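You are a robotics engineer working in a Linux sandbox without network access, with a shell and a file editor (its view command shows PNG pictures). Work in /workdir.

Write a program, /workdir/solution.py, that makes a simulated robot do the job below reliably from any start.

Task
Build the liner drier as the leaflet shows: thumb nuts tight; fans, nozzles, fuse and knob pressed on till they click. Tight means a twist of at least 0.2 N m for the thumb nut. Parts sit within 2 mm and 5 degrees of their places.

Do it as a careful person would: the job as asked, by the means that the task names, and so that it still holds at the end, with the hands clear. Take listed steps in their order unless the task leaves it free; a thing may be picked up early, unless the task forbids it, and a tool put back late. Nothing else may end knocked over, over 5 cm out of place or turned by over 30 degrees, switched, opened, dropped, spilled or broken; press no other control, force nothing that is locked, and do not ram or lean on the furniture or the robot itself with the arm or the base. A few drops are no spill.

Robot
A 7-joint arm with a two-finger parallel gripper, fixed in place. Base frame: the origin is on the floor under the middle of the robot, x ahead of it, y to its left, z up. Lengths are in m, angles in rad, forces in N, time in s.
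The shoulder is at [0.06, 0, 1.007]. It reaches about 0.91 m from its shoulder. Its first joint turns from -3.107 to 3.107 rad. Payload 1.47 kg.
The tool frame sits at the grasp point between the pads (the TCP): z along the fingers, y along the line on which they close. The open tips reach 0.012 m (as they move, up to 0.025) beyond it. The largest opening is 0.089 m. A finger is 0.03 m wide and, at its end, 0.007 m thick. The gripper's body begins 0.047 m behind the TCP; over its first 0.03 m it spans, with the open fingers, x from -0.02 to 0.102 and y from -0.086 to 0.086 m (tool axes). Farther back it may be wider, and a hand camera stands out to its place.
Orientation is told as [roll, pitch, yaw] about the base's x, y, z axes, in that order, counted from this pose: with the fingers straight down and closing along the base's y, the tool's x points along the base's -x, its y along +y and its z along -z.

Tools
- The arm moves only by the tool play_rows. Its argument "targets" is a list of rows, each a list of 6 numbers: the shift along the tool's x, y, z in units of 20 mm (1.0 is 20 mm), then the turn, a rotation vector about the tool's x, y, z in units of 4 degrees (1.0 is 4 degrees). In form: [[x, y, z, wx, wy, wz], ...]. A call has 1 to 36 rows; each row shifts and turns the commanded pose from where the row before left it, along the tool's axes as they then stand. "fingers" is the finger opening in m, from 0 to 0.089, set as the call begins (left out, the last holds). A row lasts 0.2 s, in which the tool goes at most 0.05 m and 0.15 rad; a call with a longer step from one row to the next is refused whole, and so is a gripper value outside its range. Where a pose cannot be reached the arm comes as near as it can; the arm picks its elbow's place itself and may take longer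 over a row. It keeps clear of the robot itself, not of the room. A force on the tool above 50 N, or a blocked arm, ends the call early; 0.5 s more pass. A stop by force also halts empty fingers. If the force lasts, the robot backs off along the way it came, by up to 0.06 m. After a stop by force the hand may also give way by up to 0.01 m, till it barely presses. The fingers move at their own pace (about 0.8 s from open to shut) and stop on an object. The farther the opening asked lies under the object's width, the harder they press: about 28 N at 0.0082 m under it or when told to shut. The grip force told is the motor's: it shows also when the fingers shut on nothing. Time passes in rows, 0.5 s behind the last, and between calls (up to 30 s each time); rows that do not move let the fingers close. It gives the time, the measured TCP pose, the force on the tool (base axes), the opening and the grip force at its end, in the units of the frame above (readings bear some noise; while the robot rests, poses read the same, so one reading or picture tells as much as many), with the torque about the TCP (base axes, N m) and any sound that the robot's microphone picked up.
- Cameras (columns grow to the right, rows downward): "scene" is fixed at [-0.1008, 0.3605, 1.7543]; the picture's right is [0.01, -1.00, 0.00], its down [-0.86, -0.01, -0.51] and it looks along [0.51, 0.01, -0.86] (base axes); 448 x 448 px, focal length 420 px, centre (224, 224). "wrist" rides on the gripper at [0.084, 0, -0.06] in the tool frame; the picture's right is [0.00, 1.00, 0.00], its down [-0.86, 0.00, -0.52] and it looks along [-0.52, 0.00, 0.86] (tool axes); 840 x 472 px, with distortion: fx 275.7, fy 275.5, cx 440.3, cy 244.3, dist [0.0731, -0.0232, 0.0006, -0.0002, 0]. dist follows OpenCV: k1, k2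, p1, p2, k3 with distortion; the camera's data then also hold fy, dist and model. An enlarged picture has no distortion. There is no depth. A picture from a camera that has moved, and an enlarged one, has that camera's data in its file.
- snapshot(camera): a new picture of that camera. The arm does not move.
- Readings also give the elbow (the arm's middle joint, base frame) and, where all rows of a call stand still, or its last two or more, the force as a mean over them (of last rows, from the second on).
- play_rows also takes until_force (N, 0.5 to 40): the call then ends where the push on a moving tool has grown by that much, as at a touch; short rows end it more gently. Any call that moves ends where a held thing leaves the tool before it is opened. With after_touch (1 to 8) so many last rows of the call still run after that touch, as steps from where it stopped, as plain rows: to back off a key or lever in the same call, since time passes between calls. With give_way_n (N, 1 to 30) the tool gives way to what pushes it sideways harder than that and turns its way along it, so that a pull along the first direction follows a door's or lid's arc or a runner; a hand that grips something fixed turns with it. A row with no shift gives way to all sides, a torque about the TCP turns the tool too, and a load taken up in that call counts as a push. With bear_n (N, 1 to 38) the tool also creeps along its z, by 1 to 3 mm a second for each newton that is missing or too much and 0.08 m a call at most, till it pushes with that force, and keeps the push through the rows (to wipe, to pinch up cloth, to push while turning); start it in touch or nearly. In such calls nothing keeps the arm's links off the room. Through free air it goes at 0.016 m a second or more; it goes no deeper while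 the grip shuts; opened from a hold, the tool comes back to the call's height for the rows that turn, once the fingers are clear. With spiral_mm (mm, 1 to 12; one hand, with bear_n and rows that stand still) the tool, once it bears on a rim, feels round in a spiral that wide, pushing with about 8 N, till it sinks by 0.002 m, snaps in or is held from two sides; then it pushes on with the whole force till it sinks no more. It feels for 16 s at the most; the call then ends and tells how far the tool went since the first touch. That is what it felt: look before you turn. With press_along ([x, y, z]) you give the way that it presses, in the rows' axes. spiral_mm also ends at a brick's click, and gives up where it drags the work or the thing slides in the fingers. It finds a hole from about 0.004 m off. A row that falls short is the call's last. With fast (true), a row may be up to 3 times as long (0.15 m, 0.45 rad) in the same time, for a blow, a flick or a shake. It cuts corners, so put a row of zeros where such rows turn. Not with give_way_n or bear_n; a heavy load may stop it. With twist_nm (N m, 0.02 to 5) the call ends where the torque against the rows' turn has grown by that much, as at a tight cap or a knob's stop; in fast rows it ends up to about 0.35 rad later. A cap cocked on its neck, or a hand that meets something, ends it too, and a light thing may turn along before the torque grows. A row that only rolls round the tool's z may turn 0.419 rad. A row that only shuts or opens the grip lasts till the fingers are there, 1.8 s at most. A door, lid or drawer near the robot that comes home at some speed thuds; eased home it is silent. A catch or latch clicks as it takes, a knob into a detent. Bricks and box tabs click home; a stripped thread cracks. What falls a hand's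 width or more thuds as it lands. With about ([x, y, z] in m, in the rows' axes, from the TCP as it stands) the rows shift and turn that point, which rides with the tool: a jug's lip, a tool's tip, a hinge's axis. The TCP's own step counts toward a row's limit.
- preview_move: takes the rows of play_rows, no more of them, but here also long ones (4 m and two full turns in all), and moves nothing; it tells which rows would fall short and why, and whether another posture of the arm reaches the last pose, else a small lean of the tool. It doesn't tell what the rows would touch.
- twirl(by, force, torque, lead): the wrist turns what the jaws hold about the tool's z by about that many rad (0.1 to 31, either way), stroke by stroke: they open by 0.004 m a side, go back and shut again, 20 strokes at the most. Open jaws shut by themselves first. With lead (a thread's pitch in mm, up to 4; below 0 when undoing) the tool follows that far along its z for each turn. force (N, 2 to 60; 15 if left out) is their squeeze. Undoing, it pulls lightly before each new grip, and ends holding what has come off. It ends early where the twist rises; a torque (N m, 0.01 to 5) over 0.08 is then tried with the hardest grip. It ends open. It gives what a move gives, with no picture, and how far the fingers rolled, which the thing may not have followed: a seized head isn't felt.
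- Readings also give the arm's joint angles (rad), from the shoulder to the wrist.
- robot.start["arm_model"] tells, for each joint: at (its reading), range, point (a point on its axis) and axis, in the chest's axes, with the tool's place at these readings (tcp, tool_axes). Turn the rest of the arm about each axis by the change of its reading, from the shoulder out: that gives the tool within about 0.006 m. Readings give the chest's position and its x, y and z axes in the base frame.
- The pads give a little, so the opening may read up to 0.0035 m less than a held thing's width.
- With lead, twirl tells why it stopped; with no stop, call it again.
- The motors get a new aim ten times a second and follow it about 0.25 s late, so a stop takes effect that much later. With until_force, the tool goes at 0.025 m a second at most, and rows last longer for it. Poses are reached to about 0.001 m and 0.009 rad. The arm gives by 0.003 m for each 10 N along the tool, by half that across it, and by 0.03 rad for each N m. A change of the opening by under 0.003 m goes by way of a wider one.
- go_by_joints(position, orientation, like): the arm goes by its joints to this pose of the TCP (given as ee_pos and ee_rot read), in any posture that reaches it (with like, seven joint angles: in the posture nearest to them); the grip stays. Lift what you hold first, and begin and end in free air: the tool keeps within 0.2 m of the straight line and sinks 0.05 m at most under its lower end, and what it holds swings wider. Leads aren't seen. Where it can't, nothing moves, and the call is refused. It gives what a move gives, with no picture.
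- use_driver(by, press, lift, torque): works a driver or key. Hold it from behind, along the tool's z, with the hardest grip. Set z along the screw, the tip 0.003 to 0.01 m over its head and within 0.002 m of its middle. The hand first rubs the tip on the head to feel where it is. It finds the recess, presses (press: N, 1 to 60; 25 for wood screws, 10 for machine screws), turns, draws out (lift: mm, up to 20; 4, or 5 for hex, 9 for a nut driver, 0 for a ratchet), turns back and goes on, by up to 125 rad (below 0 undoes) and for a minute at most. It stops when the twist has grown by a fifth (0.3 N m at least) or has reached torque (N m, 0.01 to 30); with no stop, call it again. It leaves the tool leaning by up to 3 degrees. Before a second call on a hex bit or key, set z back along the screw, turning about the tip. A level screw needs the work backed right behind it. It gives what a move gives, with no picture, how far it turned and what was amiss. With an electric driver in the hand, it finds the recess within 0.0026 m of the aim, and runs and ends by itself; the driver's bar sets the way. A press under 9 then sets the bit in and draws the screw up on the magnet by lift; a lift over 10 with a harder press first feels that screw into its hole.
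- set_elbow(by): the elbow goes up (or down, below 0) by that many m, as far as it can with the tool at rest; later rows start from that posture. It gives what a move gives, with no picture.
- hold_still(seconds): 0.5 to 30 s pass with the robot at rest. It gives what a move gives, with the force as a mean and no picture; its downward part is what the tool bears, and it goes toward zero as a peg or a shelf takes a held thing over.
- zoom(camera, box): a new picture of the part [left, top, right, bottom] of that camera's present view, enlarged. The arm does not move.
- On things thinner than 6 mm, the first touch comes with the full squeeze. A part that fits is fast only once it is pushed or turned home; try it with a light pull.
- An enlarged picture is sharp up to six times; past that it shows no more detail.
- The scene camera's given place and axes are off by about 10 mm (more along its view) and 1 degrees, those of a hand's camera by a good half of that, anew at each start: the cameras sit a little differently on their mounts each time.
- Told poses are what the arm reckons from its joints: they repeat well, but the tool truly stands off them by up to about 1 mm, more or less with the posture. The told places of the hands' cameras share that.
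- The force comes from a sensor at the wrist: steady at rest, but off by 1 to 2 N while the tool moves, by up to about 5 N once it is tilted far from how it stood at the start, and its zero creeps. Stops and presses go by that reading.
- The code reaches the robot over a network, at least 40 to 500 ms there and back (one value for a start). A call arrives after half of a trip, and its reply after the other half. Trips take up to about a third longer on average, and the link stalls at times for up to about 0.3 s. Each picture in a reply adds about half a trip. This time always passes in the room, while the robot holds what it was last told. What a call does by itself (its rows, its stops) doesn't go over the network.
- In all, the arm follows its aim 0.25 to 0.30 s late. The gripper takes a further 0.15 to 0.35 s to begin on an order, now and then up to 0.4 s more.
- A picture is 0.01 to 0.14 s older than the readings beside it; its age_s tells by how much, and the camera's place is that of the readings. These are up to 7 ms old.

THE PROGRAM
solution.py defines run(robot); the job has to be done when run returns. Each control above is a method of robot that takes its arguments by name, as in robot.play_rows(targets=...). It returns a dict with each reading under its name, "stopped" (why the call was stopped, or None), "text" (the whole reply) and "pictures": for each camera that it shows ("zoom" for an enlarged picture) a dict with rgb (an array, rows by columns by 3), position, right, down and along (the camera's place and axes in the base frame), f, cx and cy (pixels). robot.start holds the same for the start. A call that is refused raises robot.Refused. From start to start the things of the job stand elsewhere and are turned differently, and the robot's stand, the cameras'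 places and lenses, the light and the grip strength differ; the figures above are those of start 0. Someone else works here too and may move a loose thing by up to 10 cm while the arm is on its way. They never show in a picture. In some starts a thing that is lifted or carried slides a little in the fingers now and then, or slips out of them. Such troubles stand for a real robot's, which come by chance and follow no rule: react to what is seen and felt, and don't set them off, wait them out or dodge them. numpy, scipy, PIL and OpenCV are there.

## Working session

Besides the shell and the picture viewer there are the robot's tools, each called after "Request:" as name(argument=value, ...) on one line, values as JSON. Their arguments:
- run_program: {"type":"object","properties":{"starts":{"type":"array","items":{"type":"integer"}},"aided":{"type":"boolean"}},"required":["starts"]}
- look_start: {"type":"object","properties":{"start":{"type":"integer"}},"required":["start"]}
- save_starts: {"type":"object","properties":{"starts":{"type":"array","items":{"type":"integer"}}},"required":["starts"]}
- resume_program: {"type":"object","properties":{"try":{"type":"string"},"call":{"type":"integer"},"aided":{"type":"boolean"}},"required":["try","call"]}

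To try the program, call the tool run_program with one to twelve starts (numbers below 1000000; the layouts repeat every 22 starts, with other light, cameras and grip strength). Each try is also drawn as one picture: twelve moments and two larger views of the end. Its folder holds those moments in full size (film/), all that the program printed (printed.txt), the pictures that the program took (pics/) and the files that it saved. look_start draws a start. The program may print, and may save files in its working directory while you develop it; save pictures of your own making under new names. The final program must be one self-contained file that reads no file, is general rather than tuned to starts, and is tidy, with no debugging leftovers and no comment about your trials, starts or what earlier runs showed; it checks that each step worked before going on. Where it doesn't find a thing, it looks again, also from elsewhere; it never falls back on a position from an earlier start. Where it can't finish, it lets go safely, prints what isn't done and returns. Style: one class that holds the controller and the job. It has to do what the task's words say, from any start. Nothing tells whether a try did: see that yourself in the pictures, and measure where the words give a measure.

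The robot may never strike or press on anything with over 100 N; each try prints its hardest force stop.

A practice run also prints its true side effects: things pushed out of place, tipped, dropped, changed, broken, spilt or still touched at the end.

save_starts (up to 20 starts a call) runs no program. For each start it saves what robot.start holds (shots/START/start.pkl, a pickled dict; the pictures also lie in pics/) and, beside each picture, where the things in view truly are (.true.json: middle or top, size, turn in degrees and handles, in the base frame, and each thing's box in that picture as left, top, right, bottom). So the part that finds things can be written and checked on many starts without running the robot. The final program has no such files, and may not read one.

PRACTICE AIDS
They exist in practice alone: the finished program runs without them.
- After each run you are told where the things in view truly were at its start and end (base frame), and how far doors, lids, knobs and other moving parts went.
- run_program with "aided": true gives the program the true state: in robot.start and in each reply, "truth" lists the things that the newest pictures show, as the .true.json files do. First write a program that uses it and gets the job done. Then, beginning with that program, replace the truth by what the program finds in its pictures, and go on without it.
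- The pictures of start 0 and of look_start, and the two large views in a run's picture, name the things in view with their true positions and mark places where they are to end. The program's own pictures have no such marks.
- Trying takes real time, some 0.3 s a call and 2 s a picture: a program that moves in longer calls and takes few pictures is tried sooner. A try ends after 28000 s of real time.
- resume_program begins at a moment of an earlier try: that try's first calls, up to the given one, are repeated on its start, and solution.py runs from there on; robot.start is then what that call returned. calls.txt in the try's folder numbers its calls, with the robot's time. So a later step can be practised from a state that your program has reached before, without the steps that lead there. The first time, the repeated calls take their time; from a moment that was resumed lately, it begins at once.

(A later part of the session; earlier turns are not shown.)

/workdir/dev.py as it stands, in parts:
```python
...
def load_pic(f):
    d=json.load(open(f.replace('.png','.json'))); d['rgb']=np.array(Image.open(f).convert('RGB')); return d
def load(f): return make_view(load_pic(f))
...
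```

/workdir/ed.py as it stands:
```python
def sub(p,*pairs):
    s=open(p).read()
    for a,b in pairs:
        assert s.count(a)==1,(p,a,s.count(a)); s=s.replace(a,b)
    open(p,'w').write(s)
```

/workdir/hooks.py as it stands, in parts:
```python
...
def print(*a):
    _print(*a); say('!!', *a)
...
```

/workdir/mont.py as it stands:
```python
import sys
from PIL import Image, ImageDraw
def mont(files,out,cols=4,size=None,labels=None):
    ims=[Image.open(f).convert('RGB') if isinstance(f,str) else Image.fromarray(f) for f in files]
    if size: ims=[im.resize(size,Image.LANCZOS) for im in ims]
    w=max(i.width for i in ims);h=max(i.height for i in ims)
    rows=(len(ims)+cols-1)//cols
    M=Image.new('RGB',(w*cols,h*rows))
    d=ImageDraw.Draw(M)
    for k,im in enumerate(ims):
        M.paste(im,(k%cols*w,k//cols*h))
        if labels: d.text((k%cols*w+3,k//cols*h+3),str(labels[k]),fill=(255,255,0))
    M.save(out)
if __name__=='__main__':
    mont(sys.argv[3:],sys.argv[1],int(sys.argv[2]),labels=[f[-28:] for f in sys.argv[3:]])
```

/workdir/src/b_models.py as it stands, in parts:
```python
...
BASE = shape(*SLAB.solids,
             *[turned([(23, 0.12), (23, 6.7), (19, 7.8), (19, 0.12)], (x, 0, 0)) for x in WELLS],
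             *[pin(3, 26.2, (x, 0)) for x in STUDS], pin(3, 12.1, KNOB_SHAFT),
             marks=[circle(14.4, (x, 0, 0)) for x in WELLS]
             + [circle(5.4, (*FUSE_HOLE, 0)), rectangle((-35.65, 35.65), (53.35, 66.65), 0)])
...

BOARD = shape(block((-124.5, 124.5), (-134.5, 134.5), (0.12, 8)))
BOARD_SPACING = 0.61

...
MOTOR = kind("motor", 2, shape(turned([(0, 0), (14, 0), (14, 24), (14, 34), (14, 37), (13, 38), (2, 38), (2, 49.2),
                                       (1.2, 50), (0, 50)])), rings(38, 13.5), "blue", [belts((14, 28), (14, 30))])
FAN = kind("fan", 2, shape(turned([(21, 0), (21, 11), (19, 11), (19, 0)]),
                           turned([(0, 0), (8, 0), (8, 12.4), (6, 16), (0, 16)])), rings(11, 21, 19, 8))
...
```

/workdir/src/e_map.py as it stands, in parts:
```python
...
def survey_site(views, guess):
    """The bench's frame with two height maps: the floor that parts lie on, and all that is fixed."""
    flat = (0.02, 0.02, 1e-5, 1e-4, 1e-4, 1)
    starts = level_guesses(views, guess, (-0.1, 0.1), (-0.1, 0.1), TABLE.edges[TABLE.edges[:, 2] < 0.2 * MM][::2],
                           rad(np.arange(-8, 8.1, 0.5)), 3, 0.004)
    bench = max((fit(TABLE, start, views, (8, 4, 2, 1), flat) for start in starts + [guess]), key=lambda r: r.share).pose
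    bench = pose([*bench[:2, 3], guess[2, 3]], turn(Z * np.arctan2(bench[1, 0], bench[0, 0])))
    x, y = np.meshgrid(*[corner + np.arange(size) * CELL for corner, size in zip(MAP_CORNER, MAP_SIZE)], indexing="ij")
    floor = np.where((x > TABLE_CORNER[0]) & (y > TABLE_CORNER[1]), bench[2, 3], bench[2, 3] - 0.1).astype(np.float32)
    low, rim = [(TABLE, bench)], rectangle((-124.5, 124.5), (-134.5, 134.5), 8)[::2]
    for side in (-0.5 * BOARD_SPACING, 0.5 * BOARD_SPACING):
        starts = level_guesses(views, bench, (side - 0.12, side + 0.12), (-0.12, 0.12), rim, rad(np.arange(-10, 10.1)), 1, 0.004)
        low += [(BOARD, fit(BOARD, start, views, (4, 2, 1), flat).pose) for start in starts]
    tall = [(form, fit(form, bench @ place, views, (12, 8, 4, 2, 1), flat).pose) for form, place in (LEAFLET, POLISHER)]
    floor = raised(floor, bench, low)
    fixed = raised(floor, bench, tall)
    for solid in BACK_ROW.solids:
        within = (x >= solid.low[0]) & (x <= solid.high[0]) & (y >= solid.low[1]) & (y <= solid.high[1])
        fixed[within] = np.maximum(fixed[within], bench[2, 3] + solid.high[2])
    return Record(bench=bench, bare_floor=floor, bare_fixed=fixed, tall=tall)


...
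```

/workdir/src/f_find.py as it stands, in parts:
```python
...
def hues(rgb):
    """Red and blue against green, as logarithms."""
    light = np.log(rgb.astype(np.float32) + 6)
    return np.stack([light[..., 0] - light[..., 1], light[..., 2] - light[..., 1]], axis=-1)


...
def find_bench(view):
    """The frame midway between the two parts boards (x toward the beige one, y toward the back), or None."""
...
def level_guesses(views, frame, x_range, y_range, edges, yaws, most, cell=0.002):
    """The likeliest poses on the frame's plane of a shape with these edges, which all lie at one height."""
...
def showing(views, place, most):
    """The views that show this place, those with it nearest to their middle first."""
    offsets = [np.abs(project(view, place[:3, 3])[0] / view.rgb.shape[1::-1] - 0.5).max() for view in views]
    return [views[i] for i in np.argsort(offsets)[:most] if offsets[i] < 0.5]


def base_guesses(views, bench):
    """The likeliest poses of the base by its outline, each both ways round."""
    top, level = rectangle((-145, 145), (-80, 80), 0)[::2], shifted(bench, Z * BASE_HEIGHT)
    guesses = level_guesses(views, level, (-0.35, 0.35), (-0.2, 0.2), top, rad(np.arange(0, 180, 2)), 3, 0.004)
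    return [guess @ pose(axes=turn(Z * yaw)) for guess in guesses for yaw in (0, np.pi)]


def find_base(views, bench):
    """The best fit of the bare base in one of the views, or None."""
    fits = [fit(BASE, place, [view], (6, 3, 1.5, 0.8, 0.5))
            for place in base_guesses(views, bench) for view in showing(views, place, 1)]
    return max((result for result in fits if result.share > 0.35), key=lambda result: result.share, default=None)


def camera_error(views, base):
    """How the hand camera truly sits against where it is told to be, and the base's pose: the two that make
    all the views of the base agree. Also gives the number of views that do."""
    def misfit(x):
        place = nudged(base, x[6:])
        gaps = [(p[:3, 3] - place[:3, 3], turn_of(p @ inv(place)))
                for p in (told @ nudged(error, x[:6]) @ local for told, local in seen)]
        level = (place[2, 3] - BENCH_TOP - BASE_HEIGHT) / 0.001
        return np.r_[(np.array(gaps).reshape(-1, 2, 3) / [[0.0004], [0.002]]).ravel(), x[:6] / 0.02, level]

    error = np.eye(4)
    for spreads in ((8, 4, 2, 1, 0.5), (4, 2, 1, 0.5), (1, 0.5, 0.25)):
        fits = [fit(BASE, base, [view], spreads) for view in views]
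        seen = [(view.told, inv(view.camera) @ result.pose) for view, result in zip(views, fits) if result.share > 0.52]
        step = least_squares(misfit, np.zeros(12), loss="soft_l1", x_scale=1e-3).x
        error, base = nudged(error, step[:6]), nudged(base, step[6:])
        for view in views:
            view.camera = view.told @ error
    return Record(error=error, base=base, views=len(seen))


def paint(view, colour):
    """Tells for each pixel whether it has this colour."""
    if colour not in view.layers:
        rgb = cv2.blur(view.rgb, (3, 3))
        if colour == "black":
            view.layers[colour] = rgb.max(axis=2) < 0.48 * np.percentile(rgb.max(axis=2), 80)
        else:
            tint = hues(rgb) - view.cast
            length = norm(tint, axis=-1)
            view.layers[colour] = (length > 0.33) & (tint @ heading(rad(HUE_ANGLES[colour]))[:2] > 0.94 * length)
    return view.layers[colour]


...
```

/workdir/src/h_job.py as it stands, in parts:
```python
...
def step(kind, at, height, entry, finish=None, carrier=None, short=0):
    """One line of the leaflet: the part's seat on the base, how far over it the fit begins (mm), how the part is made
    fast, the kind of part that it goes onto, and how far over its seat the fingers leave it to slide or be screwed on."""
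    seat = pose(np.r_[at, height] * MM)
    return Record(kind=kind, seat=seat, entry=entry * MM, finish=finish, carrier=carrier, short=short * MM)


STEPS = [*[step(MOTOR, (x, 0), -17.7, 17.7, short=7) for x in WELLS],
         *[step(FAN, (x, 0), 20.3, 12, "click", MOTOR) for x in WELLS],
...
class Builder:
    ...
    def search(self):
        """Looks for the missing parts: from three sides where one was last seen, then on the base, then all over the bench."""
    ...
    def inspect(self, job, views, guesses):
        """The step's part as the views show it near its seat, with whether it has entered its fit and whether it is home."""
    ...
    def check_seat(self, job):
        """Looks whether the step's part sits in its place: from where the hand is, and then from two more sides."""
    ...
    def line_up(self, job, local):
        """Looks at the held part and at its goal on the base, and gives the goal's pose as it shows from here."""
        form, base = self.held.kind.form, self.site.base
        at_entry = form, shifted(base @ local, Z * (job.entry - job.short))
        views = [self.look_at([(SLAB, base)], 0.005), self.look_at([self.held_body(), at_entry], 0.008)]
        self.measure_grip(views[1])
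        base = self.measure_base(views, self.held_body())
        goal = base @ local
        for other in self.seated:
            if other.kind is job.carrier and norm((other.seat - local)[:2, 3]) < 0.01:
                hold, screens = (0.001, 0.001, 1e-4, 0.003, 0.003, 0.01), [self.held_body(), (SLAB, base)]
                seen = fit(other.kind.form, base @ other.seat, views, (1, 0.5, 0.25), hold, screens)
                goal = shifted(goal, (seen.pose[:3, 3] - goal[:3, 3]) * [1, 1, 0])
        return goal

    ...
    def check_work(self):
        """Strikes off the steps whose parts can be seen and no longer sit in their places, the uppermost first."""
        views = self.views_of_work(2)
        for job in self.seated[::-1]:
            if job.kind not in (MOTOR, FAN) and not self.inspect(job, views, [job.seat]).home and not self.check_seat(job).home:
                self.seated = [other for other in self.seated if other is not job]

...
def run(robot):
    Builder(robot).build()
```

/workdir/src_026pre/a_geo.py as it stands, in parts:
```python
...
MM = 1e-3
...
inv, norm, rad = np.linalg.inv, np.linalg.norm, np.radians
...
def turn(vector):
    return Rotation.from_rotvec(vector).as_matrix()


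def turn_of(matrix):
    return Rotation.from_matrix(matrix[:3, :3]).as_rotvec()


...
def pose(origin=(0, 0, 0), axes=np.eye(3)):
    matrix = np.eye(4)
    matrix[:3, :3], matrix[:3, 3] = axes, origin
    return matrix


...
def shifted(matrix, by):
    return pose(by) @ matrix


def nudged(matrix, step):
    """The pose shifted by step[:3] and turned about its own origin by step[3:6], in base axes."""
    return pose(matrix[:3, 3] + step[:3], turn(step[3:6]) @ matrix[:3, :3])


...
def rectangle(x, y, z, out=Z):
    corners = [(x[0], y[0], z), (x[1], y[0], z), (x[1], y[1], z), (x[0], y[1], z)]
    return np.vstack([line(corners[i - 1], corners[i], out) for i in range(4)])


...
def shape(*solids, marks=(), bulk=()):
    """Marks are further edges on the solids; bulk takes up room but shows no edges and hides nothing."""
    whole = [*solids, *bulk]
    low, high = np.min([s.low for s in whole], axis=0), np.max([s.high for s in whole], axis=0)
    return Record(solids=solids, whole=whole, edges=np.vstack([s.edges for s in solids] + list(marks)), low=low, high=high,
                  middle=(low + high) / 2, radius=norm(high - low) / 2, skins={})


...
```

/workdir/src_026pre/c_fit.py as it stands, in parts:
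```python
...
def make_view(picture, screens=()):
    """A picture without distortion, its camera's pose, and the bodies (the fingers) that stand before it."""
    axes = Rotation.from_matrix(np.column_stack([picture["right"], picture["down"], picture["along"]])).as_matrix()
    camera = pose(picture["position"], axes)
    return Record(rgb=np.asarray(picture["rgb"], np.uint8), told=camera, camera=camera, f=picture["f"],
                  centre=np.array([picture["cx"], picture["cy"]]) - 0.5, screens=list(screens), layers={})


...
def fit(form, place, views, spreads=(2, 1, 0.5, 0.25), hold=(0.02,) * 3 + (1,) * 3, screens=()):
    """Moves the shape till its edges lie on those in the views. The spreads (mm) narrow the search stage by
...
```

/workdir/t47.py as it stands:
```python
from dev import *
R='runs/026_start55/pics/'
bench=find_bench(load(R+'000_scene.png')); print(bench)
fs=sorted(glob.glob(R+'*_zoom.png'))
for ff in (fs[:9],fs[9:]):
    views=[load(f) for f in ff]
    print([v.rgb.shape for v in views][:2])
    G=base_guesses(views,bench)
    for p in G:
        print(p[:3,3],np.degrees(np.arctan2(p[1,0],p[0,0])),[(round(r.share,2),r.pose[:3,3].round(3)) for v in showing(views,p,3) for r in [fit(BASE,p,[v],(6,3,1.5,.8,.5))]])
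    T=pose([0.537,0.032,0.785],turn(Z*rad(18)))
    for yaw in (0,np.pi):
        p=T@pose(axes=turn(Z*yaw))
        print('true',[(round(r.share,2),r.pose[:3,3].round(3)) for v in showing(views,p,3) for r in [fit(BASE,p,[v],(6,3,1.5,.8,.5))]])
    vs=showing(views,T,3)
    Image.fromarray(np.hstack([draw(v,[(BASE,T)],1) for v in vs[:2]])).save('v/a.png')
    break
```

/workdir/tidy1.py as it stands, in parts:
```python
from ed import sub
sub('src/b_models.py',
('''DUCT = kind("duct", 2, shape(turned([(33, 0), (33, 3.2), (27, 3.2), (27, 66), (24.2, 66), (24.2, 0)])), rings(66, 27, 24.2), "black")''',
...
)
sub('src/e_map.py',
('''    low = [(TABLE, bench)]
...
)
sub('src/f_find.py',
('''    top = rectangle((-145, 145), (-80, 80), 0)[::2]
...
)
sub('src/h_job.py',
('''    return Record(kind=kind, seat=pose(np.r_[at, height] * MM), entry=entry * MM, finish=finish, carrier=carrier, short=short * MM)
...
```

```bash
cd /workdir && cat > t48.py <<'EOF'
from dev import *
import gzip,re
def dataset(R):
    st=pickle.load(gzip.open(R+'/state00.pkl'))
    log=open(R+'/log.txt').read()
    N=int(re.search(r'scan (\d+)',log)[1])
    n=sum(1 for l in open(R+'/calls.txt') if l.split()[-1]=='zoom' and int(l.split()[0])<=N)
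    fs=sorted(glob.glob(R+'/pics/*_zoom.png'))
    return st,[load_pic(f) for f in fs[:n]],[load_pic(f) for f in fs[n:n+4]],find_bench(load(R+'/pics/000_scene.png'))
def views_of(pics,st,E):
    vs=[make_view(p) for p in pics]
    for v in vs:
        v.told=v.camera=v.told@st['correction']@inv(E); v.cast=st['cast']
    return vs
RUNS=[r for r in sorted(glob.glob('runs/02[056]_start*')) if os.path.exists(r+'/state00.pkl')]
if __name__=='__main__':
    rng=np.random.default_rng(int(sys.argv[1])); bad=tot=0
    for R in RUNS[int(sys.argv[2])::int(sys.argv[3])]:
        st,scan,cal,bench=dataset(R); out=[]
        T=st['site'][3]
        for z in (-24,24):
            e=np.r_[rng.normal(0,5,2)*MM,z*MM,rad(rng.normal(0,.7,3))]; E=nudged(np.eye(4),e)
            vs,cs=views_of(scan,st,E),views_of(cal,st,E); t=time.process_time()
            b=find_base(vs,bench); t=time.process_time()-t; tot+=1
            if not b: out.append('NONE'); bad+=1; continue
            r=camera_error(cs+showing(vs,b.pose,2),b.pose)
            d=inv(T)@r.base; ok=norm(d[:3,3])<.002 and norm(turn_of(d))<.02 and r.views>=3; bad+=not ok
            out.append('%s s%.2f v%d d%.1f a%.1f %.1fs'%('ok' if ok else 'BAD',b.share,r.views,norm(d[:3,3])/MM,np.degrees(norm(turn_of(d))),t))
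        print(R[5:],out,flush=True)
    print('bad',bad,'of',tot)
EOF
export OMP_NUM_THREADS=1; python3 t48.py 0 0 2 > /tmp/a.txt 2>&1 & python3 t48.py 0 1 2 > /tmp/b.txt 2>&1; wait; cat /tmp/a.txt /tmp/b.txt
```

```text
020_start23 ['ok s0.78 v6 d0.0 a0.0 0.7s', 'ok s0.78 v6 d0.0 a0.0 0.7s']
020_start33 ['NONE', 'NONE']
025_start25 ['ok s0.81 v6 d0.0 a0.0 0.7s', 'ok s0.60 v6 d0.0 a0.0 0.5s']
025_start28 ['BAD s0.63 v6 d0.1 a180.0 0.6s', 'ok s0.36 v6 d0.0 a0.0 0.6s']
025_start35 ['ok s0.75 v6 d0.0 a0.0 0.7s', 'NONE']
025_start39 ['ok s0.77 v6 d0.0 a0.0 0.6s', 'ok s0.77 v6 d0.0 a0.0 0.8s']
025_start46 ['ok s0.75 v6 d0.0 a0.0 0.7s', 'ok s0.55 v6 d0.0 a0.0 0.8s']
025_start52 ['NONE', 'NONE']
026_start44 ['ok s0.74 v6 d0.0 a0.0 0.6s', 'ok s0.74 v6 d0.0 a0.0 0.6s']
026_start50 ['BAD s0.45 v6 d0.0 a180.0 0.6s', 'ok s0.80 v6 d0.0 a0.0 0.6s']
026_start56 ['ok s0.78 v6 d0.0 a0.0 0.5s', 'ok s0.50 v6 d0.0 a0.0 0.6s']
bad 7 of 22
020_start29 ['BAD s0.46 v6 d0.1 a180.0 0.6s', 'ok s0.80 v6 d0.0 a0.0 0.7s']
020_start38 ['ok s0.74 v6 d0.0 a0.0 0.6s', 'ok s0.44 v6 d0.0 a0.0 0.7s']
025_start27 ['ok s0.35 v6 d0.0 a0.0 0.5s', 'NONE']
025_start34 ['ok s0.49 v6 d0.0 a0.0 0.6s', 'NONE']
025_start36 ['ok s0.76 v6 d0.0 a0.0 0.7s', 'ok s0.77 v6 d0.0 a0.0 0.6s']
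025_start40 ['ok s0.43 v6 d0.0 a0.0 0.6s', 'ok s0.82 v6 d0.0 a0.0 0.6s']
025_start51 ['ok s0.80 v6 d0.0 a0.0 0.6s', 'ok s0.80 v6 d0.0 a0.0 0.8s']
026_start41 ['ok s0.54 v6 d0.0 a0.0 0.7s', 'ok s0.47 v6 d0.0 a0.0 0.5s']
026_start48 ['ok s0.80 v6 d0.0 a0.0 0.5s', 'ok s0.59 v6 d0.0 a0.0 0.6s']
026_start53 ['ok s0.46 v6 d0.0 a0.0 0.5s', 'ok s0.79 v6 d0.0 a0.0 0.5s']
026_start57 ['ok s0.78 v6 d0.0 a0.0 0.6s', 'NONE']
bad 4 of 22
```

```bash
cd /workdir && python3 - <<'EOF'
from ed import sub
sub('src/f_find.py',
('''    return [guess @ pose(axes=turn(Z * yaw)) for guess in guesses for yaw in (0, np.pi)]
''','''    return [guess @ way for guess in guesses for way in BOTH_WAYS]
'''),
('''    """The best fit of the bare base in one of the views, or None."""
    fits = [fit(BASE, place, [view], (6, 3, 1.5, 0.8, 0.5))
            for place in base_guesses(views, bench) for view in showing(views, place, 1)]
''','''    """The best fit of the bare base in one of the views, or None. It is sought at several heights, as the camera
    may sit nearer or farther than it is told to."""
    guesses = [guess for rise in np.linspace(-0.028, 0.028, 5) for guess in base_guesses(views, shifted(bench, Z * rise))]
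    fits = [fit(BASE, place, [view], (6, 3, 1.5, 0.8, 0.5)) for place in guesses for view in showing(views, place, 2)]
'''),
('''        fits = [fit(BASE, base, [view], spreads) for view in views]
''','''        ways = [(base @ way, [fit(BASE, base @ way, [view], spreads) for view in views]) for way in BOTH_WAYS]
        base, fits = max(ways, key=lambda way: sum(result.found for result in way[1]))
'''))
sub('src/b_models.py',
('''
BOARD = shape(''','''BOTH_WAYS = np.eye(4), pose(axes=turn(Z * np.pi))

BOARD = shape('''))
EOF
export OMP_NUM_THREADS=1; python3 t48.py 0 0 2 > /tmp/a.txt 2>&1 & python3 t48.py 0 1 2 > /tmp/b.txt 2>&1; wait; cat /tmp/a.txt /tmp/b.txt; cat >> t47.py <<'EOF'
for ff in (fs[:9],fs[9:]):
    b=find_base([load(f) for f in ff],bench); print(b)
EOF
python3 t47.py | tail -8
```

```text
020_start23 ['ok s0.80 v6 d0.0 a0.0 3.0s', 'ok s0.80 v6 d0.0 a0.0 3.4s']
020_start33 ['ok s0.84 v6 d0.0 a0.0 3.3s', 'ok s0.84 v6 d0.0 a0.0 3.2s']
025_start25 ['ok s0.81 v6 d0.0 a0.0 3.0s', 'ok s0.82 v6 d0.0 a0.0 3.8s']
025_start28 ['ok s0.82 v6 d0.0 a0.0 3.1s', 'ok s0.82 v6 d0.0 a0.0 3.4s']
025_start35 ['ok s0.75 v6 d0.0 a0.0 3.8s', 'ok s0.75 v6 d0.0 a0.0 3.7s']
025_start39 ['ok s0.77 v6 d0.0 a0.0 3.2s', 'ok s0.77 v6 d0.0 a0.0 3.4s']
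025_start46 ['ok s0.78 v6 d0.0 a0.0 3.5s', 'ok s0.78 v6 d0.0 a0.0 3.5s']
025_start52 ['ok s0.79 v6 d0.0 a0.0 3.7s', 'ok s0.79 v6 d0.0 a0.0 3.4s']
026_start44 ['ok s0.78 v6 d0.0 a0.0 3.4s', 'ok s0.78 v6 d0.0 a0.0 4.0s']
026_start50 ['ok s0.81 v6 d0.0 a0.0 3.2s', 'ok s0.81 v6 d0.0 a0.0 3.2s']
026_start56 ['ok s0.78 v6 d0.0 a0.0 3.0s', 'ok s0.78 v6 d0.0 a0.0 3.0s']
bad 0 of 22
020_start29 ['ok s0.80 v6 d0.0 a0.0 3.4s', 'ok s0.80 v6 d0.0 a0.0 3.5s']
020_start38 ['ok s0.77 v6 d0.0 a0.0 3.4s', 'ok s0.77 v6 d0.0 a0.0 3.1s']
025_start27 ['ok s0.78 v6 d0.0 a0.0 3.2s', 'ok s0.78 v6 d0.0 a0.0 3.7s']
025_start34 ['ok s0.78 v6 d0.0 a0.0 3.1s', 'ok s0.78 v6 d0.0 a0.0 3.3s']
025_start36 ['ok s0.76 v6 d0.0 a0.0 3.3s', 'ok s0.77 v6 d0.0 a0.0 3.1s']
025_start40 ['ok s0.82 v6 d0.0 a0.0 3.0s', 'ok s0.82 v6 d0.0 a0.0 3.4s']
025_start51 ['ok s0.83 v6 d0.0 a0.0 3.1s', 'ok s0.83 v6 d0.0 a0.0 3.1s']
026_start41 ['ok s0.82 v6 d0.0 a0.0 2.7s', 'ok s0.82 v6 d0.0 a0.0 3.1s']
026_start48 ['ok s0.82 v6 d0.0 a0.0 2.7s', 'ok s0.82 v6 d0.0 a0.0 3.3s']
026_start53 ['ok s0.79 v6 d0.0 a0.0 2.4s', 'ok s0.79 v6 d0.0 a0.0 3.2s']
026_start57 ['ok s0.80 v6 d0.0 a0.0 2.9s', 'ok s0.80 v6 d0.0 a0.0 3.3s']
bad 0 of 22
namespace(pose=array([[ 0.9464, -0.3228,  0.0031,  0.5416],
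       [ 0.3229,  0.9464, -0.0032,  0.0318],
       [-0.0019,  0.004 ,  1.    ,  0.7992],
       [ 0.    ,  0.    ,  0.    ,  1.    ]]), found=np.float64(437.20064960071096), share=np.float64(0.7807154457155553))
namespace(pose=array([[ 0.9466, -0.3225,  0.0027,  0.5418],
       [ 0.3225,  0.9466, -0.0042,  0.0313],
       [-0.0012,  0.0048,  1.    ,  0.7991],
       [ 0.    ,  0.    ,  0.    ,  1.    ]]), found=np.float64(335.48162869773097), share=np.float64(0.7694532768296581))
```

```bash
cd /workdir && cat > t49.py <<'EOF'
from t48 import *
ims=[]
for R in RUNS:
    st,scan,cal,bench=dataset(R)
    vs=views_of(scan,st,np.eye(4))
    flat=(0.02, 0.02, 1e-5, 1e-4, 1e-4, 1); b=st['site'][0]; out=[]
    rim=rectangle((-124.5, 124.5), (-134.5, 134.5), 8)[::2]
    for side in (-.305,.305):
        for yaws in (rad(np.arange(-10,10.1)),rad(np.arange(-90,90,1.5))):
            s=level_guesses(vs,b,(side-.12,side+.12),(-.12,.12),rim,yaws,1,.004)
            r=fit(BOARD,s[0],vs,(4,2,1),flat) if s else None
            d=r and inv(b)@r.pose
            out.append('%4d %4d %5.1f° s%.2f'%(*(d[:2,3]/MM),np.degrees(turn_of(d)[2]),r.share) if r else 'none')
    d=inv(b)@bench
    print(R[5:],int(R.split('start')[1])%22,' | '.join(out),'bench err',(d[:2,3]/MM).round(),np.degrees(turn_of(d)[2]).round(1),flush=True)
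EOF
OMP_NUM_THREADS=1 python3 t49.py
```

```text
020_start23 1 -308    2   2.4° s0.74 | -308    2   2.4° s0.74 |  304    0  -0.0° s0.77 |  304    0  -0.0° s0.77 bench err [-14. -13.] -0.9
020_start29 7 -308    1  -3.9° s0.71 | -308    1  -3.9° s0.71 |  303    0  -0.1° s0.71 |  303    0  -0.1° s0.71 bench err [ 2. 12.] 1.0
020_start33 11 -292   -5   0.6° s0.72 | -292   -5   0.6° s0.72 |  304    0   0.0° s0.69 |  304    0   0.0° s0.69 bench err [-25. -40.] -0.1
020_start38 16 -305    0  -0.0° s0.72 | -305    0  -0.0° s0.72 |  304    0  -0.0° s0.70 |  304    0  -0.0° s0.70 bench err [19. -7.] -0.9
025_start25 3 -306   -1   0.0° s0.77 | -306   -1   0.0° s0.77 |  303    0  -0.0° s0.63 |  303    0  -0.0° s0.63 bench err [-6. -8.] 1.0
025_start27 5 -304    0  -0.1° s0.68 | -304    0  -0.1° s0.68 |  304    0   0.0° s0.67 |  304    0   0.0° s0.67 bench err [  4. -29.] -3.0
025_start28 6 -304    3   2.0° s0.74 | -304    3   2.0° s0.74 |  304    0  -0.1° s0.74 |  304    0  -0.1° s0.74 bench err [-3. -6.] -1.1
025_start34 12 -305    0  -0.1° s0.70 | -305    0  -0.1° s0.70 |  310    1  -1.8° s0.77 |  310    1  -1.8° s0.77 bench err [-7. -7.] 1.0
025_start35 13 -305    0   0.1° s0.64 | -305    0   0.1° s0.64 |  304    0  -0.0° s0.72 |  304    0  -0.0° s0.72 bench err [-4. -6.] -1.0
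025_start36 14 -306    0  -0.1° s0.68 | -306    0  -0.1° s0.68 |  304    0  -0.0° s0.67 |  304    0  -0.0° s0.67 bench err [-23.   6.] -1.0
025_start39 17 -295    9   1.6° s0.69 | -295    9   1.6° s0.69 |  305    0   0.0° s0.75 |  305    0   0.0° s0.75 bench err [ 7. 14.] -0.9
025_start40 18 -295   33   0.1° s0.73 | -295   33   0.1° s0.73 |  304    0  -0.1° s0.77 |  304    0  -0.1° s0.77 bench err [-13.  29.] -5.0
025_start46 2 -305    0   0.1° s0.73 | -305    0   0.1° s0.73 |  304    0   0.0° s0.75 |  304    0   0.0° s0.75 bench err [-34.  -5.] -0.9
025_start51 7 -308    1  -3.7° s0.73 | -308    1  -3.7° s0.73 |  304    0   0.0° s0.73 |  304    0   0.0° s0.73 bench err [-22. -14.] -1.0
025_start52 8 -305    0   0.0° s0.76 | -305    0   0.0° s0.76 |  304   -1  -0.0° s0.67 |  304   -1  -0.0° s0.67 bench err [-13.  -9.] -1.0
026_start41 19 -305    0  -0.0° s0.76 | -305    0  -0.0° s0.76 |  309  -12  -0.9° s0.81 |  309  -12  -0.9° s0.81 bench err [28.  6.] -1.0
026_start44 0 -314   -9   2.5° s0.68 | -314   -9   2.5° s0.68 |  304    0  -0.0° s0.80 |  304    0  -0.0° s0.80 bench err [-17.   2.] 0.9
026_start48 4 -311  -20  -2.3° s0.56 | -310  -20  -2.1° s0.59 |  300    9   0.5° s0.73 |  300    9   0.5° s0.73 bench err [ 30. -19.] 3.1
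026_start50 6 -304    3   2.1° s0.76 | -304    3   2.1° s0.76 |  304    0  -0.1° s0.73 |  304    0  -0.1° s0.73 bench err [17. 33.] -1.0
026_start53 9 -307   31   4.4° s0.71 | -307   31   4.3° s0.71 |  304    0  -0.1° s0.75 |  304    0  -0.1° s0.75 bench err [-12.   7.] -1.1
026_start56 12 -305    0   0.0° s0.71 | -305    0   0.0° s0.71 |  310    1  -1.8° s0.75 |  310    1  -1.8° s0.75 bench err [-13. -36.] -1.0
026_start57 13 -305    0  -0.0° s0.61 | -305    0  -0.0° s0.61 |  304    0  -0.0° s0.69 |  304    0  -0.0° s0.69 bench err [7. 2.] -0.9
```

```bash
cd /workdir && python3 - <<'EOF'
import re,glob,collections
d=collections.defaultdict(list)
for R in sorted(glob.glob('runs/026_*')):
    for l in open(R+'/log.txt'):
        m=re.match(r'inspect (\w+) (\w+) share (\S+)',l)
        if m: d[m[2]].append(float(m[3]))
for k,v in d.items(): v=sorted(v); print(k,len(v),v[:9],v[len(v)//2])
for key in ('grip share','locate share','SLID share'):
  d=collections.defaultdict(list)
  for R in sorted(glob.glob('runs/026_*')):
    for l in open(R+'/log.txt'):
        if l.startswith('=== step'): k=l.split()[3]
        if l.startswith(key): d[k].append(float(l.split()[2]))
  print(key)
  for k,v in d.items(): v=sorted(v); print('  ',k,len(v),v[:6],v[len(v)//2])
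EOF
grep -A8 "NOT thum" runs/026_start48/log.txt | grep -E "inspect|base"; ls runs/026_start48/ | grep insp | tr '\n' ' '
```

```text
moto 14 [0.73, 0.74, 0.75, 0.77, 0.77, 0.79, 0.79, 0.79, 0.79] 0.79
fan 14 [0.63, 0.64, 0.68, 0.68, 0.68, 0.68, 0.69, 0.7, 0.7] 0.7
duct 30 [0.0, 0.33, 0.56, 0.56, 0.57, 0.57, 0.58, 0.58, 0.58] 0.62
clam 14 [0.74, 0.81, 0.82, 0.82, 0.82, 0.83, 0.84, 0.84, 0.85] 0.84
thum 32 [0.3, 0.32, 0.32, 0.45, 0.49, 0.51, 0.52, 0.53, 0.53] 0.56
knob 14 [0.58, 0.58, 0.59, 0.6, 0.61, 0.62, 0.64, 0.66, 0.66] 0.66
fuse 14 [0.61, 0.62, 0.62, 0.66, 0.66, 0.67, 0.7, 0.7, 0.71] 0.7
filt 14 [0.58, 0.61, 0.61, 0.61, 0.65, 0.66, 0.69, 0.73, 0.74] 0.73
heat 29 [0.34, 0.36, 0.43, 0.5, 0.52, 0.53, 0.54, 0.54, 0.56] 0.62
nozz 28 [0.5, 0.53, 0.54, 0.55, 0.55, 0.56, 0.59, 0.59, 0.6] 0.64
grip share
   motor 37 [0.55, 0.65, 0.66, 0.66, 0.66, 0.66] 0.7
   fan 28 [0.48, 0.48, 0.48, 0.49, 0.49, 0.49] 0.52
   duct 28 [0.48, 0.48, 0.51, 0.52, 0.52, 0.53] 0.56
   clamp 14 [0.51, 0.6, 0.62, 0.67, 0.68, 0.68] 0.68
   thumb 32 [0.44, 0.44, 0.44, 0.45, 0.45, 0.46] 0.48
   knob 16 [0.65, 0.66, 0.66, 0.67, 0.67, 0.68] 0.68
   fuse 20 [0.65, 0.66, 0.66, 0.67, 0.68, 0.68] 0.7
   filter 29 [0.49, 0.52, 0.54, 0.55, 0.57, 0.58] 0.69
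   heater 28 [0.44, 0.45, 0.45, 0.45, 0.46, 0.46] 0.5
   nozzle 35 [0.52, 0.54, 0.55, 0.56, 0.57, 0.57] 0.65
locate share
   motor 36 [0.59, 0.63, 0.64, 0.64, 0.65, 0.65] 0.75
   fan 29 [0.6, 0.63, 0.64, 0.64, 0.66, 0.66] 0.69
   duct 28 [0.59, 0.62, 0.63, 0.63, 0.64, 0.64] 0.74
   clamp 16 [0.8, 0.83, 0.84, 0.85, 0.86, 0.86] 0.89
   thumb 32 [0.45, 0.5, 0.53, 0.54, 0.55, 0.55] 0.59
   knob 16 [0.68, 0.73, 0.73, 0.74, 0.75, 0.78] 0.81
   fuse 14 [0.72, 0.75, 0.78, 0.78, 0.8, 0.8] 0.81
   filter 32 [0.51, 0.65, 0.7, 0.73, 0.73, 0.73] 0.81
   heater 28 [0.64, 0.66, 0.69, 0.7, 0.7, 0.7] 0.74
   nozzle 38 [0.6, 0.62, 0.63, 0.64, 0.64, 0.65] 0.72
SLID share
   filter 3 [0.15, 0.54, 0.71] 0.54
   nozzle 1 [0.58] 0.58
inspect NOT thum share 0.30 [0.46 -0.23 0.18] [1.1 -0.2 -0.1] tilt 1.0
base [-0.14 0.05 -0.08] [-0. -0. -0.]
inspect HOME thum share 0.58 [-0.2 0.4 0.3] tilt 1.8
inspect NOT thum share 0.32 [0.61 -0.02 -0.11] [1.4 -0.3 -0.1] tilt 1.3
base [0.05 0.03 -0.18] [-0.1 -0.2 -0.1]
inspect HOME thum share 0.59 [-0.2 0.5 0.2] tilt 2.8
o0051_insp.jpg o0072_insp.jpg o0099_insp.jpg o0129_insp.jpg o0152_insp.jpg o0175_insp.jpg o0198_insp.jpg o0228_insp.jpg o0234_insp.jpg o0263_insp.jpg o0269_insp.jpg o0292_insp.jpg o0320_insp.jpg o0361_insp.jpg o0381_insp.jpg o0401_insp.jpg o0428_insp.jpg o0455_insp.jpg o0459_insp.jpg 
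```

```bash
cd /workdir && ./R 026_start48 218 230 20 | cut -c1-170; python3 - <<'EOF'
import glob
fs=sorted(glob.glob('/workdir/runs/026_start48/pics/*_zoom.png'))
zs=[int(l.split()[0]) for l in open('/workdir/runs/026_start48/calls.txt') if l.split()[-1]=='zoom']
sel=[f for f,z in zip(fs,zs) if 219<=z<=229]
print([(z,f[-12:]) for f,z in zip(fs,zs) if 219<=z<=229])
from mont import mont
import subprocess
subprocess.run(['python3','mont.py','v/a.png','3']+sel,cwd='/workdir')
EOF
```

```text
#218 play_ fingers=0.0356 n1 p[423.4 374.1 831.1] F[0.1 -0.1 0.1] w36.0 t354.8
#219 play_ n1 p[423.7 373.5 833.2] F[0.2 -0.3 -0.4] w36.0 t355.7
#220 play_ n1 p[423.7 373.4 832.9] F[0.1 -0.2 -0.1] w36.0 t356.5
#221 play_ n1 p[423.1 372.8 833.2] F[0. 0.4 -0.5] w36.0 t357.4
#222 twirl by=30 force=15 torque=0.3 lead=1 n0 p[423.1 373.8 830.3] F[-0.1 -0.2 0. ] w40.7 mF[-0.14, -0.26, -0.08] ||{'fingers rolled': 18.675, 'strokes': 7} t421.2
#223 twirl by=30 force=15 torque=0.3 lead=1 n0 p[423.3 373.8 828.1] F[0.1 -0.3 -0.2] w40.3 mF[0.02, -0.03, -0.82] ||{'fingers rolled': 15.708, 'strokes': 6} t484.2
#224 twirl by=30 force=15 torque=0.3 lead=1 n0 p[423.6 374. 826.5] F[0.3 -0.1 -0.3] w39.6 mF[0.19, -0.25, -0.12] |the twist at the wrist rose to the torque asked for|{'fi
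#225 play_ n4 p[422.9 374.5 876.9] F[-0.1 -0.3 -0.3] w39.6 t547.9
#226 play_ n1 p[423. 374.6 876.6] F[-0.1 -0.2 -0.2] w39.6 t548.7
   base [0.2 -0.27 0.27] [0. -0.1 -0. ]
   inspect NOT thum share 0.30 [0.46 -0.23 0.18] [1.1 -0.2 -0.1] tilt 1.0
#229 play_ fingers=0.089 n10 p[436.9 315.6 957.5] F[-0.5 -0.2 0. ] w88.6 t552.2
[(227, '263_zoom.png'), (228, '264_zoom.png')]
```

View /workdir/v/a.png

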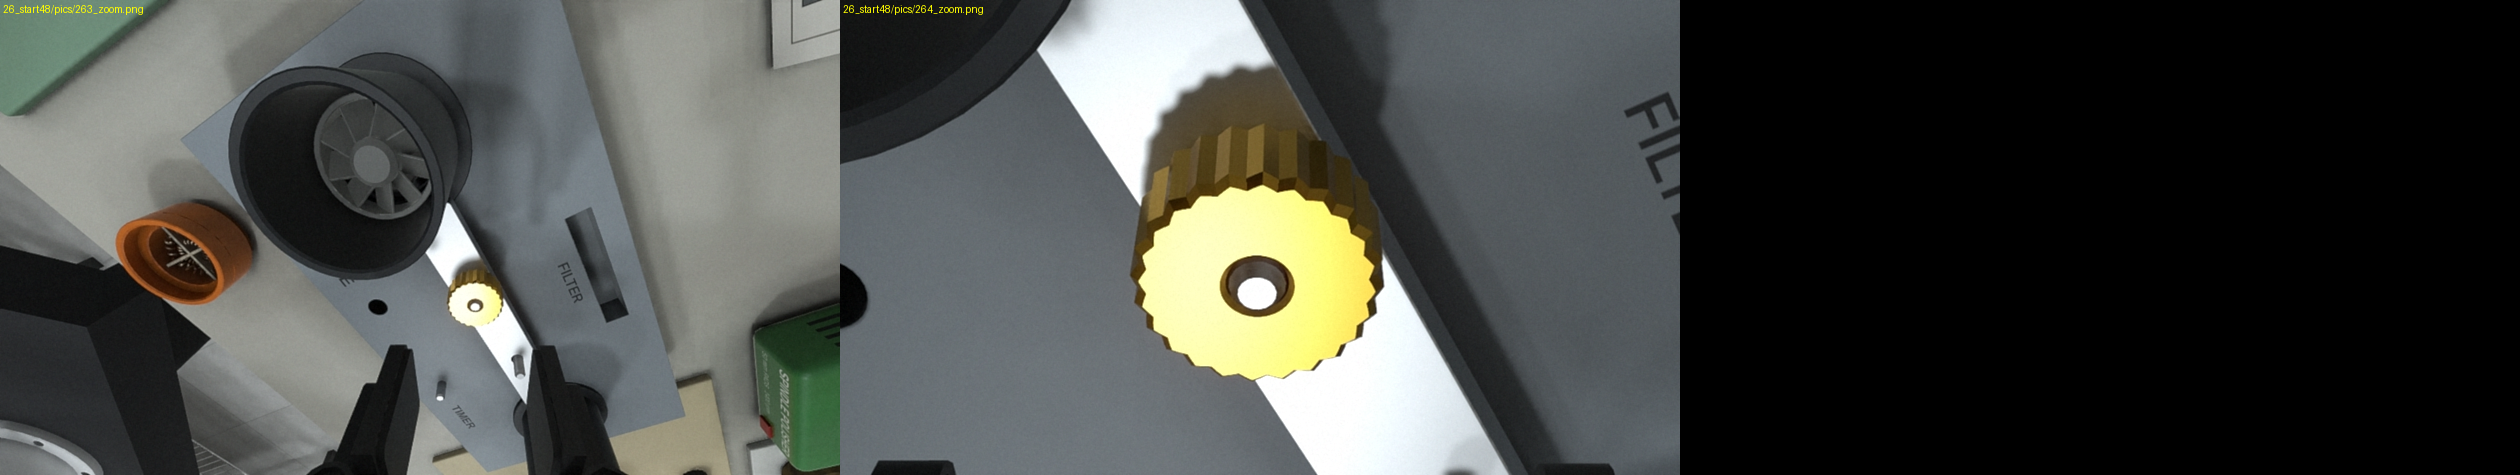

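```bash
cd /workdir && cat > t50.py <<'EOF'
from dev import *
import gzip
st=pickle.load(gzip.open('runs/026_start48/state07.pkl')); print(st['cast'])
v=load('runs/026_start48/pics/264_zoom.png'); v.cast=st['cast']
for p in ((350,230),(480,300),(420,350),(350,320),(460,230),(200,60),(560,400)):
    rgb=v.rgb[p[1],p[0]]; t=hues(rgb)-v.cast; print(rgb,norm(t).round(2),np.degrees(np.arctan2(t[1],t[0])).round(),paint(v,'yellow')[p[1],p[0]])
EOF
python3 t50.py
```

```text
[-0.0194 -0.0423]
[255 254 190] 0.24 -84.0 False
[255 255 127] 0.63 -88.0 True
[253 254 156] 0.43 -88.0 True
[255 254 186] 0.26 -85.0 False
[255 255 143] 0.52 -88.0 True
[81 88 90] 0.09 132.0 False
[242 251 253] 0.05 108.0 False
```

```bash
cd /workdir && python3 - <<'EOF'
from ed import sub
sub('src/f_find.py',
('''            length = norm(tint, axis=-1)
            view.layers[colour] = (length > 0.33) & (tint''','''            length, least = norm(tint, axis=-1), np.where(rgb.max(axis=2) > 245, 0.17, 0.33)  # glare bleaches a colour
            view.layers[colour] = (length > least) & (tint'''))
sub('src/e_map.py',('rad(np.arange(-10, 10.1)), 1, 0.004)','rad(np.arange(-20, 20.1)), 1, 0.004)'))
sub('src/h_job.py',
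('''STEPS = [*[step(MOTOR''','''def rests_on(job, other):
    return other.kind is job.carrier and norm((other.seat - job.seat)[:2, 3]) < 0.01


STEPS = [*[step(MOTOR'''),
('''            if other.kind is job.carrier and norm((other.seat - local)[:2, 3]) < 0.01:''','''            if rests_on(job, other):'''),
('''            if job.kind not in (MOTOR, FAN) and not self.inspect(job, views, [job.seat]).home and not self.check_seat(job).home:
''','''            covered = job.kind is FAN or any(rests_on(other, job) for other in self.seated)
            if not covered and not self.inspect(job, views, [job.seat]).home and not self.check_seat(job).home:
'''),
('''"""Strikes off the steps whose parts can be seen and no longer sit in their places, the uppermost first."""''',
 '''"""Strikes off the steps whose parts no longer sit in their places. One that is in place vouches for those under it."""'''))
EOF
python3 t50.py | head -3; ./R 026_start41 205 232 40 | cut -c1-230; ./R 026_start53 175 190 30 | cut -c1-170
```

```text
[-0.0194 -0.0423]
[255 254 190] 0.24 -84.0 True
[255 255 127] 0.63 -88.0 True
#206 play_ n1 p[354.2 336.5 858.1] F[-0.3 -0.2 -1.1] w26.4 t339.3
#207 play_ until_force=4 n5 p[354.7 335.8 840.2] F[-0.4 0. -1.5] w26.4 t340.9
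#208 play_ n1 p[354.6 335.8 841.1] F[-0.3 0.1 -1.4] w26.4 t341.9
#209 play_ n1 p[355.3 336. 839.7] F[-0.4 0.5 -1.3] w26.4 t342.8
#210 play_ n1 p[355.2 335.6 840.8] F[-0.4 0.1 -1.5] w26.4 t343.6
#211 play_ until_force=4 n17 p[354.7 335.9 835.9] F[-0.5 0.3 -1.2] w26.4 mF |row 8: touch t345.9
#212 play_ bear_n=8 spiral_mm=3 n8 p[354. 336.2 829.1] F[-0.7 -0.1 -0.7] w26.0 mF[-1.71, 0.95, 6.19] |row 8: sank t355.2
#213 play_ fingers=0.035 n1 p[354. 336.2 829. ] F[-0.6 0.2 -0.7] w34.4 t356.5
#214 play_ n1 p[353.1 336.4 831.5] F[-0.4 0.1 -0.6] w34.4 t357.4
#215 twirl by=30 force=15 torque=0.3 lead=1 n0 p[354.7 336.7 829.7] F[-0.2 0.2 -0.7] w40.4 mF[-0.23, 0.22, -0.67] ||{'fingers rolled': 18.5, 'strokes': 7} t421.9
#216 twirl by=30 force=15 torque=0.3 lead=1 n0 p[354.3 336.2 827.7] F[-0.6 0.3 -0.7] w40.4 mF[-0.54, 0.43, -0.61] ||{'fingers rolled': 15.708, 'strokes': 6} t484.1
#217 twirl by=30 force=15 torque=0.3 lead=1 n0 p[354.9 336.4 826.8] F[-0.5 0.4 -0.7] w39.6 mF[-0.61, 0.47, -0.83] ||{'fingers rolled': 10.455, 'strokes': 6} t545.6
#218 twirl by=30 force=15 torque=0.3 lead=1 n0 p[354.7 336.3 826.9] F[-0.7 0.4 -0.7] w40.4 mF[-0.48, 0.34, -0.8] ||{'fingers rolled': 11.572, 'strokes': 9} t624.2
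#219 twirl by=30 force=15 torque=0.3 lead=1 n0 p[354.2 337.1 827.3] F[-0.6 0.3 -0.8] w39.6 mF[-0.43, 0.34, -0.87] ||{'fingers rolled': 14.661, 'strokes': 7} t684.8
#220 play_ n4 p[355.6 336.4 877.6] F[-0.7 0.2 -0.8] w39.6 t686.3
#221 play_ n6 p[355.5 337. 876.7] F[-0.7 0. -0.8] w39.6 t688.2
   base [-0.33 -0.32 0.15] [0.2 -0. 0. ]
   inspect HOME thum share 0.53 [-0.2 0.6 -1. ] tilt 0.8
   MAKE FAST 223
#224 play_ fingers=0.035 n15 p[353.9 336.1 857.5] F[-0.3 0.5 -0.9] w34.4 t692.7
#225 play_ until_force=4 n8 p[353.3 336.3 827.2] F[-0.8 0.2 -0.8] w34.4 t695.0
#226 twirl by=30 force=15 torque=0.25 lead=1 n0 p[354.7 336.1 825.1] F[-0.9 0.2 -0.7] w40.4 mF[-0.81, 0.39, -0.77] ||{'fingers rolled': 8.081, 'strokes': 9} t768.9
#227 twirl by=30 force=15 torque=0.25 lead=1 n0 p[354.4 335. 824.8] F[-0.8 0.7 -0.7] w39.6 mF[-1.55, 0.7, -0.7] ||{'fingers rolled': 10.996, 'strokes': 7} t830.6
#228 twirl by=30 force=15 torque=0.25 lead=1 n0 p[354. 336.7 824.5] F[-0.6 0.6 -0.5] w40.8 mF[-0.61, 0.49, -0.57] |the twist at the wrist rose to the torque asked for|{'f
#229 play_ n4 p[354.7 336.5 875.3] F[-0.9 0.7 -0.7] w40.8 t876.6
#230 play_ n1 p[354.7 336.6 874.8] F[-0.9 0.4 -0.7] w40.8 t877.5
   base [-0.63 0.09 -0.28] [-0. 0.1 -0.2]
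   inspect HOME thum share 0.49 [-0.4 0.3 0.1] tilt 0.7
   === step 8 thumb nut call 232 cpu 47
   plan 0.82 grip [2. 0. 29.] [0. -10. 0.] r0.74 lean 9
#176 play_ fingers=0.031 n23 p[293.1 205.8 875.5] F[0.4 1.1 -0.6] w31.2 t280.3
   locate share 0.90 [-1.17 -0.28 0.01] [-0. -0. -0.1] tilt 0.0
#179 play_ n3 p[300.8 190.2 818.3] F[0.2 0.8 -0.9] w31.2 t282.2
   locate share 0.90 [0.12 0.1 -0. ] [-0. -0. -0.] tilt 0.0
#181 play_ until_force=5 n10 p[305.9 180.9 776.7] F[0.3 0. 0.7] w31.2 mF |row 10: touch t285.3
#182 play_ fingers=0.031 n1 p[305.9 179.8 776.6] F[0.4 0.5 -0.4] w31.2 t286.2
#183 play_ n4 p[300.1 191.8 824.7] F[0.3 0.7 -0.7] w31.2 t287.6
   !! clamp bar: the fingers didn't close on the part
#184 play_ fingers=0.089 n9 p[303.1 187.2 983.5] F[0.3 0.6 -0.7] w88.5 t290.1
#186 play_ fingers=0.089 n13 p[319.3 261.7 976.3] F[0. 0.8 -0.8] w88.5 t293.6
   review 187 gone [] new [('clamp bar', 0.74, [313.0, 204.0, 740.0], 0)] missing []
   plan 0.63 final grip [8. 0. 27.] [0. 0. 0.] r0.33 lean 0
#188 play_ fingers=0.031 n29 p[309.5 212.3 877.7] F[0. -0.5 -0.2] w30.5 t301.9
   locate share 0.89 [-0.1 -0.14 -0.03] [0. 0. -0.] tilt 0.0
```

```bash
cd /workdir && grep -E "^#2(1[4-9]|2[5-8]) " runs/026_start41/full.txt | sed 's/.*twirl by=30//' | cut -c1-330; echo; grep -h twirl runs/02[56]*/full.txt | grep -o "fingers rolled.*strokes': [0-9]*" | awk -F"[ ,]" '{printf "%s/%s ", $3,$6}'; echo; grep twirl runs/026_start41/full.txt | tail -3 | cut -c40-330
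```

```text
#214 play_ n1 p[353.1 336.4 831.5] F[-0.4 0.1 -0.6] w34.4 t357.4 T[-0.02 -0.06  0.01] q[ 0.73  0.13  0.13  2.31 -0.03  0.7  -0.03]
 force=15 torque=0.3 lead=1 n0 p[354.7 336.7 829.7] F[-0.2 0.2 -0.7] w40.4 mF[-0.23, 0.22, -0.67] ||{'fingers rolled': 18.5, 'strokes': 7} t421.9 T[-0.03 -0.05  0.01] q[ 0.72  0.14  0.13  2.3  -0.02  0.71  2.75]
 force=15 torque=0.3 lead=1 n0 p[354.3 336.2 827.7] F[-0.6 0.3 -0.7] w40.4 mF[-0.54, 0.43, -0.61] ||{'fingers rolled': 15.708, 'strokes': 6} t484.1 T[-0.04 -0.1   0.01] q[ 0.69  0.14  0.17  2.31 -0.03  0.69  2.77]
 force=15 torque=0.3 lead=1 n0 p[354.9 336.4 826.8] F[-0.5 0.4 -0.7] w39.6 mF[-0.61, 0.47, -0.83] ||{'fingers rolled': 10.455, 'strokes': 6} t545.6 T[-0.06 -0.08  0.02] q[ 0.49  0.16  0.36  2.3  -0.06  0.7   0.66]
 force=15 torque=0.3 lead=1 n0 p[354.7 336.3 826.9] F[-0.7 0.4 -0.7] w40.4 mF[-0.48, 0.34, -0.8] ||{'fingers rolled': 11.572, 'strokes': 9} t624.2 T[-0.05 -0.1   0.02] q[ 0.28  0.18  0.57  2.3  -0.11  0.71 -1.36]
 force=15 torque=0.3 lead=1 n0 p[354.2 337.1 827.3] F[-0.6 0.3 -0.8] w39.6 mF[-0.43, 0.34, -0.87] ||{'fingers rolled': 14.661, 'strokes': 7} t684.8 T[-0.04 -0.08  0.01] q[0.67 0.15 0.17 2.3  0.   0.7  2.74]
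#225 play_ until_force=4 n8 p[353.3 336.3 827.2] F[-0.8 0.2 -0.8] w34.4 t695.0 T[-0.03 -0.12  0.02] q[ 0.63  0.14  0.23  2.32 -0.05  0.68  0.94]
 force=15 torque=0.25 lead=1 n0 p[354.7 336.1 825.1] F[-0.9 0.2 -0.7] w40.4 mF[-0.81, 0.39, -0.77] ||{'fingers rolled': 8.081, 'strokes': 9} t768.9 T[-0.03 -0.14  0.02] q[ 0.58  0.15  0.26  2.31 -0.04  0.69  1.23]
 force=15 torque=0.25 lead=1 n0 p[354.4 335. 824.8] F[-0.8 0.7 -0.7] w39.6 mF[-1.55, 0.7, -0.7] ||{'fingers rolled': 10.996, 'strokes': 7} t830.6 T[-0.11 -0.13  0.01] q[ 0.7   0.15  0.14  2.31 -0.01  0.69  2.93]
 force=15 torque=0.25 lead=1 n0 p[354. 336.7 824.5] F[-0.6 0.6 -0.5] w40.8 mF[-0.61, 0.49, -0.57] |the twist at the wrist rose to the torque asked for|{'fingers rolled': 4.154, 'strokes': 5} t875.1 T[-0.09 -0.09  0.02] q[ 0.42  0.16  0.43  2.32 -0.09  0.68 -0.18]

18.326/7 15.882/6 2.793/4 19.024/7 15.708/6 5.69/4 18.326/7 16.232/6 5.707/7 0.017/2 18.85/7 15.708/6 8.762/7 4.067/5 17.977/7 15.708/6 4.049/4 18.675/7 15.708/6 3.595/4 17.977/7 15.708/6 9.215/8 10.402/10 1.885/3 18.85/7 15.708/6 3.613/4 18.675/7 15.708/6 3.595/4 18.675/7 16.232/6 5.271/6 19.024/7 15.708/6 3.194/4 19.199/7 15.708/6 3.194/4 17.977/7 15.708/6 4.032/4 18.675/7 15.708/6 3.7/4 18.326/7 15.708/6 4.049/4 18.326/7 15.708/6 3.595/4 19.548/7 15.708/6 2.339/4 19.024/7 15.708/6 3.194/4 18.326/7 15.882/6 3.84/4 18.5/7 15.708/6 3.56/4 18.5/7 15.708/6 10.455/6 11.572/9 14.661/7 8.081/9 10.996/7 4.154/5 18.5/7 15.708/6 7.662/6 18.85/7 15.708/6 7.295/8 2.513/6 18.675/7 15.708/6 3.578/4 18.675/7 15.708/6 7.854/7 19.722/7 15.708/6 4.747/6 18.5/7 15.708/6 3.421/4 18.5/7 15.708/6 4.032/4 18.326/7 15.708/6 3.613/4 18.5/7 15.708/6 4.049/4 18.5/7 15.708/6 3.578/4 19.199/7 15.708/6 3.176/4 18.675/7 15.533/6 3.194/5 18.326/7 15.708/6 4.503/4 
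ad=1 n0 p[391.6 372.7 829.8] F[-0.9 0.6 -0.6] w40.4 mF[-0.67, 0.58, -0.59] ||{'fingers rolled': 18.5, 'strokes': 7} t1000.9 T[-0.08 -0.13  0.01] q[ 0.84  0.28 -0.    2.1   0.01  0.76  2.73]
ad=1 n0 p[391.4 372. 827.9] F[-1. 0.8 -0.7] w40.4 mF[-0.96, 0.69, -0.73] ||{'fingers rolled': 15.708, 'strokes': 6} t1062.9 T[-0.11 -0.15  0.  ] q[ 0.85  0.28 -0.01  2.12  0.02  0.73  2.74]
ad=1 n0 p[392.3 372.2 827.9] F[-1. 0.7 -0.6] w40.0 mF[-0.95, 0.72, -0.45] |the twist at the wrist rose to the torque asked for|{'fingers rolled': 7.662, 'strokes': 6} t1123.4 T[-0.11 -0.14  0.01] q[ 0.55  0.29  0.3   2.12 -0.11  0.74  0.61]
```

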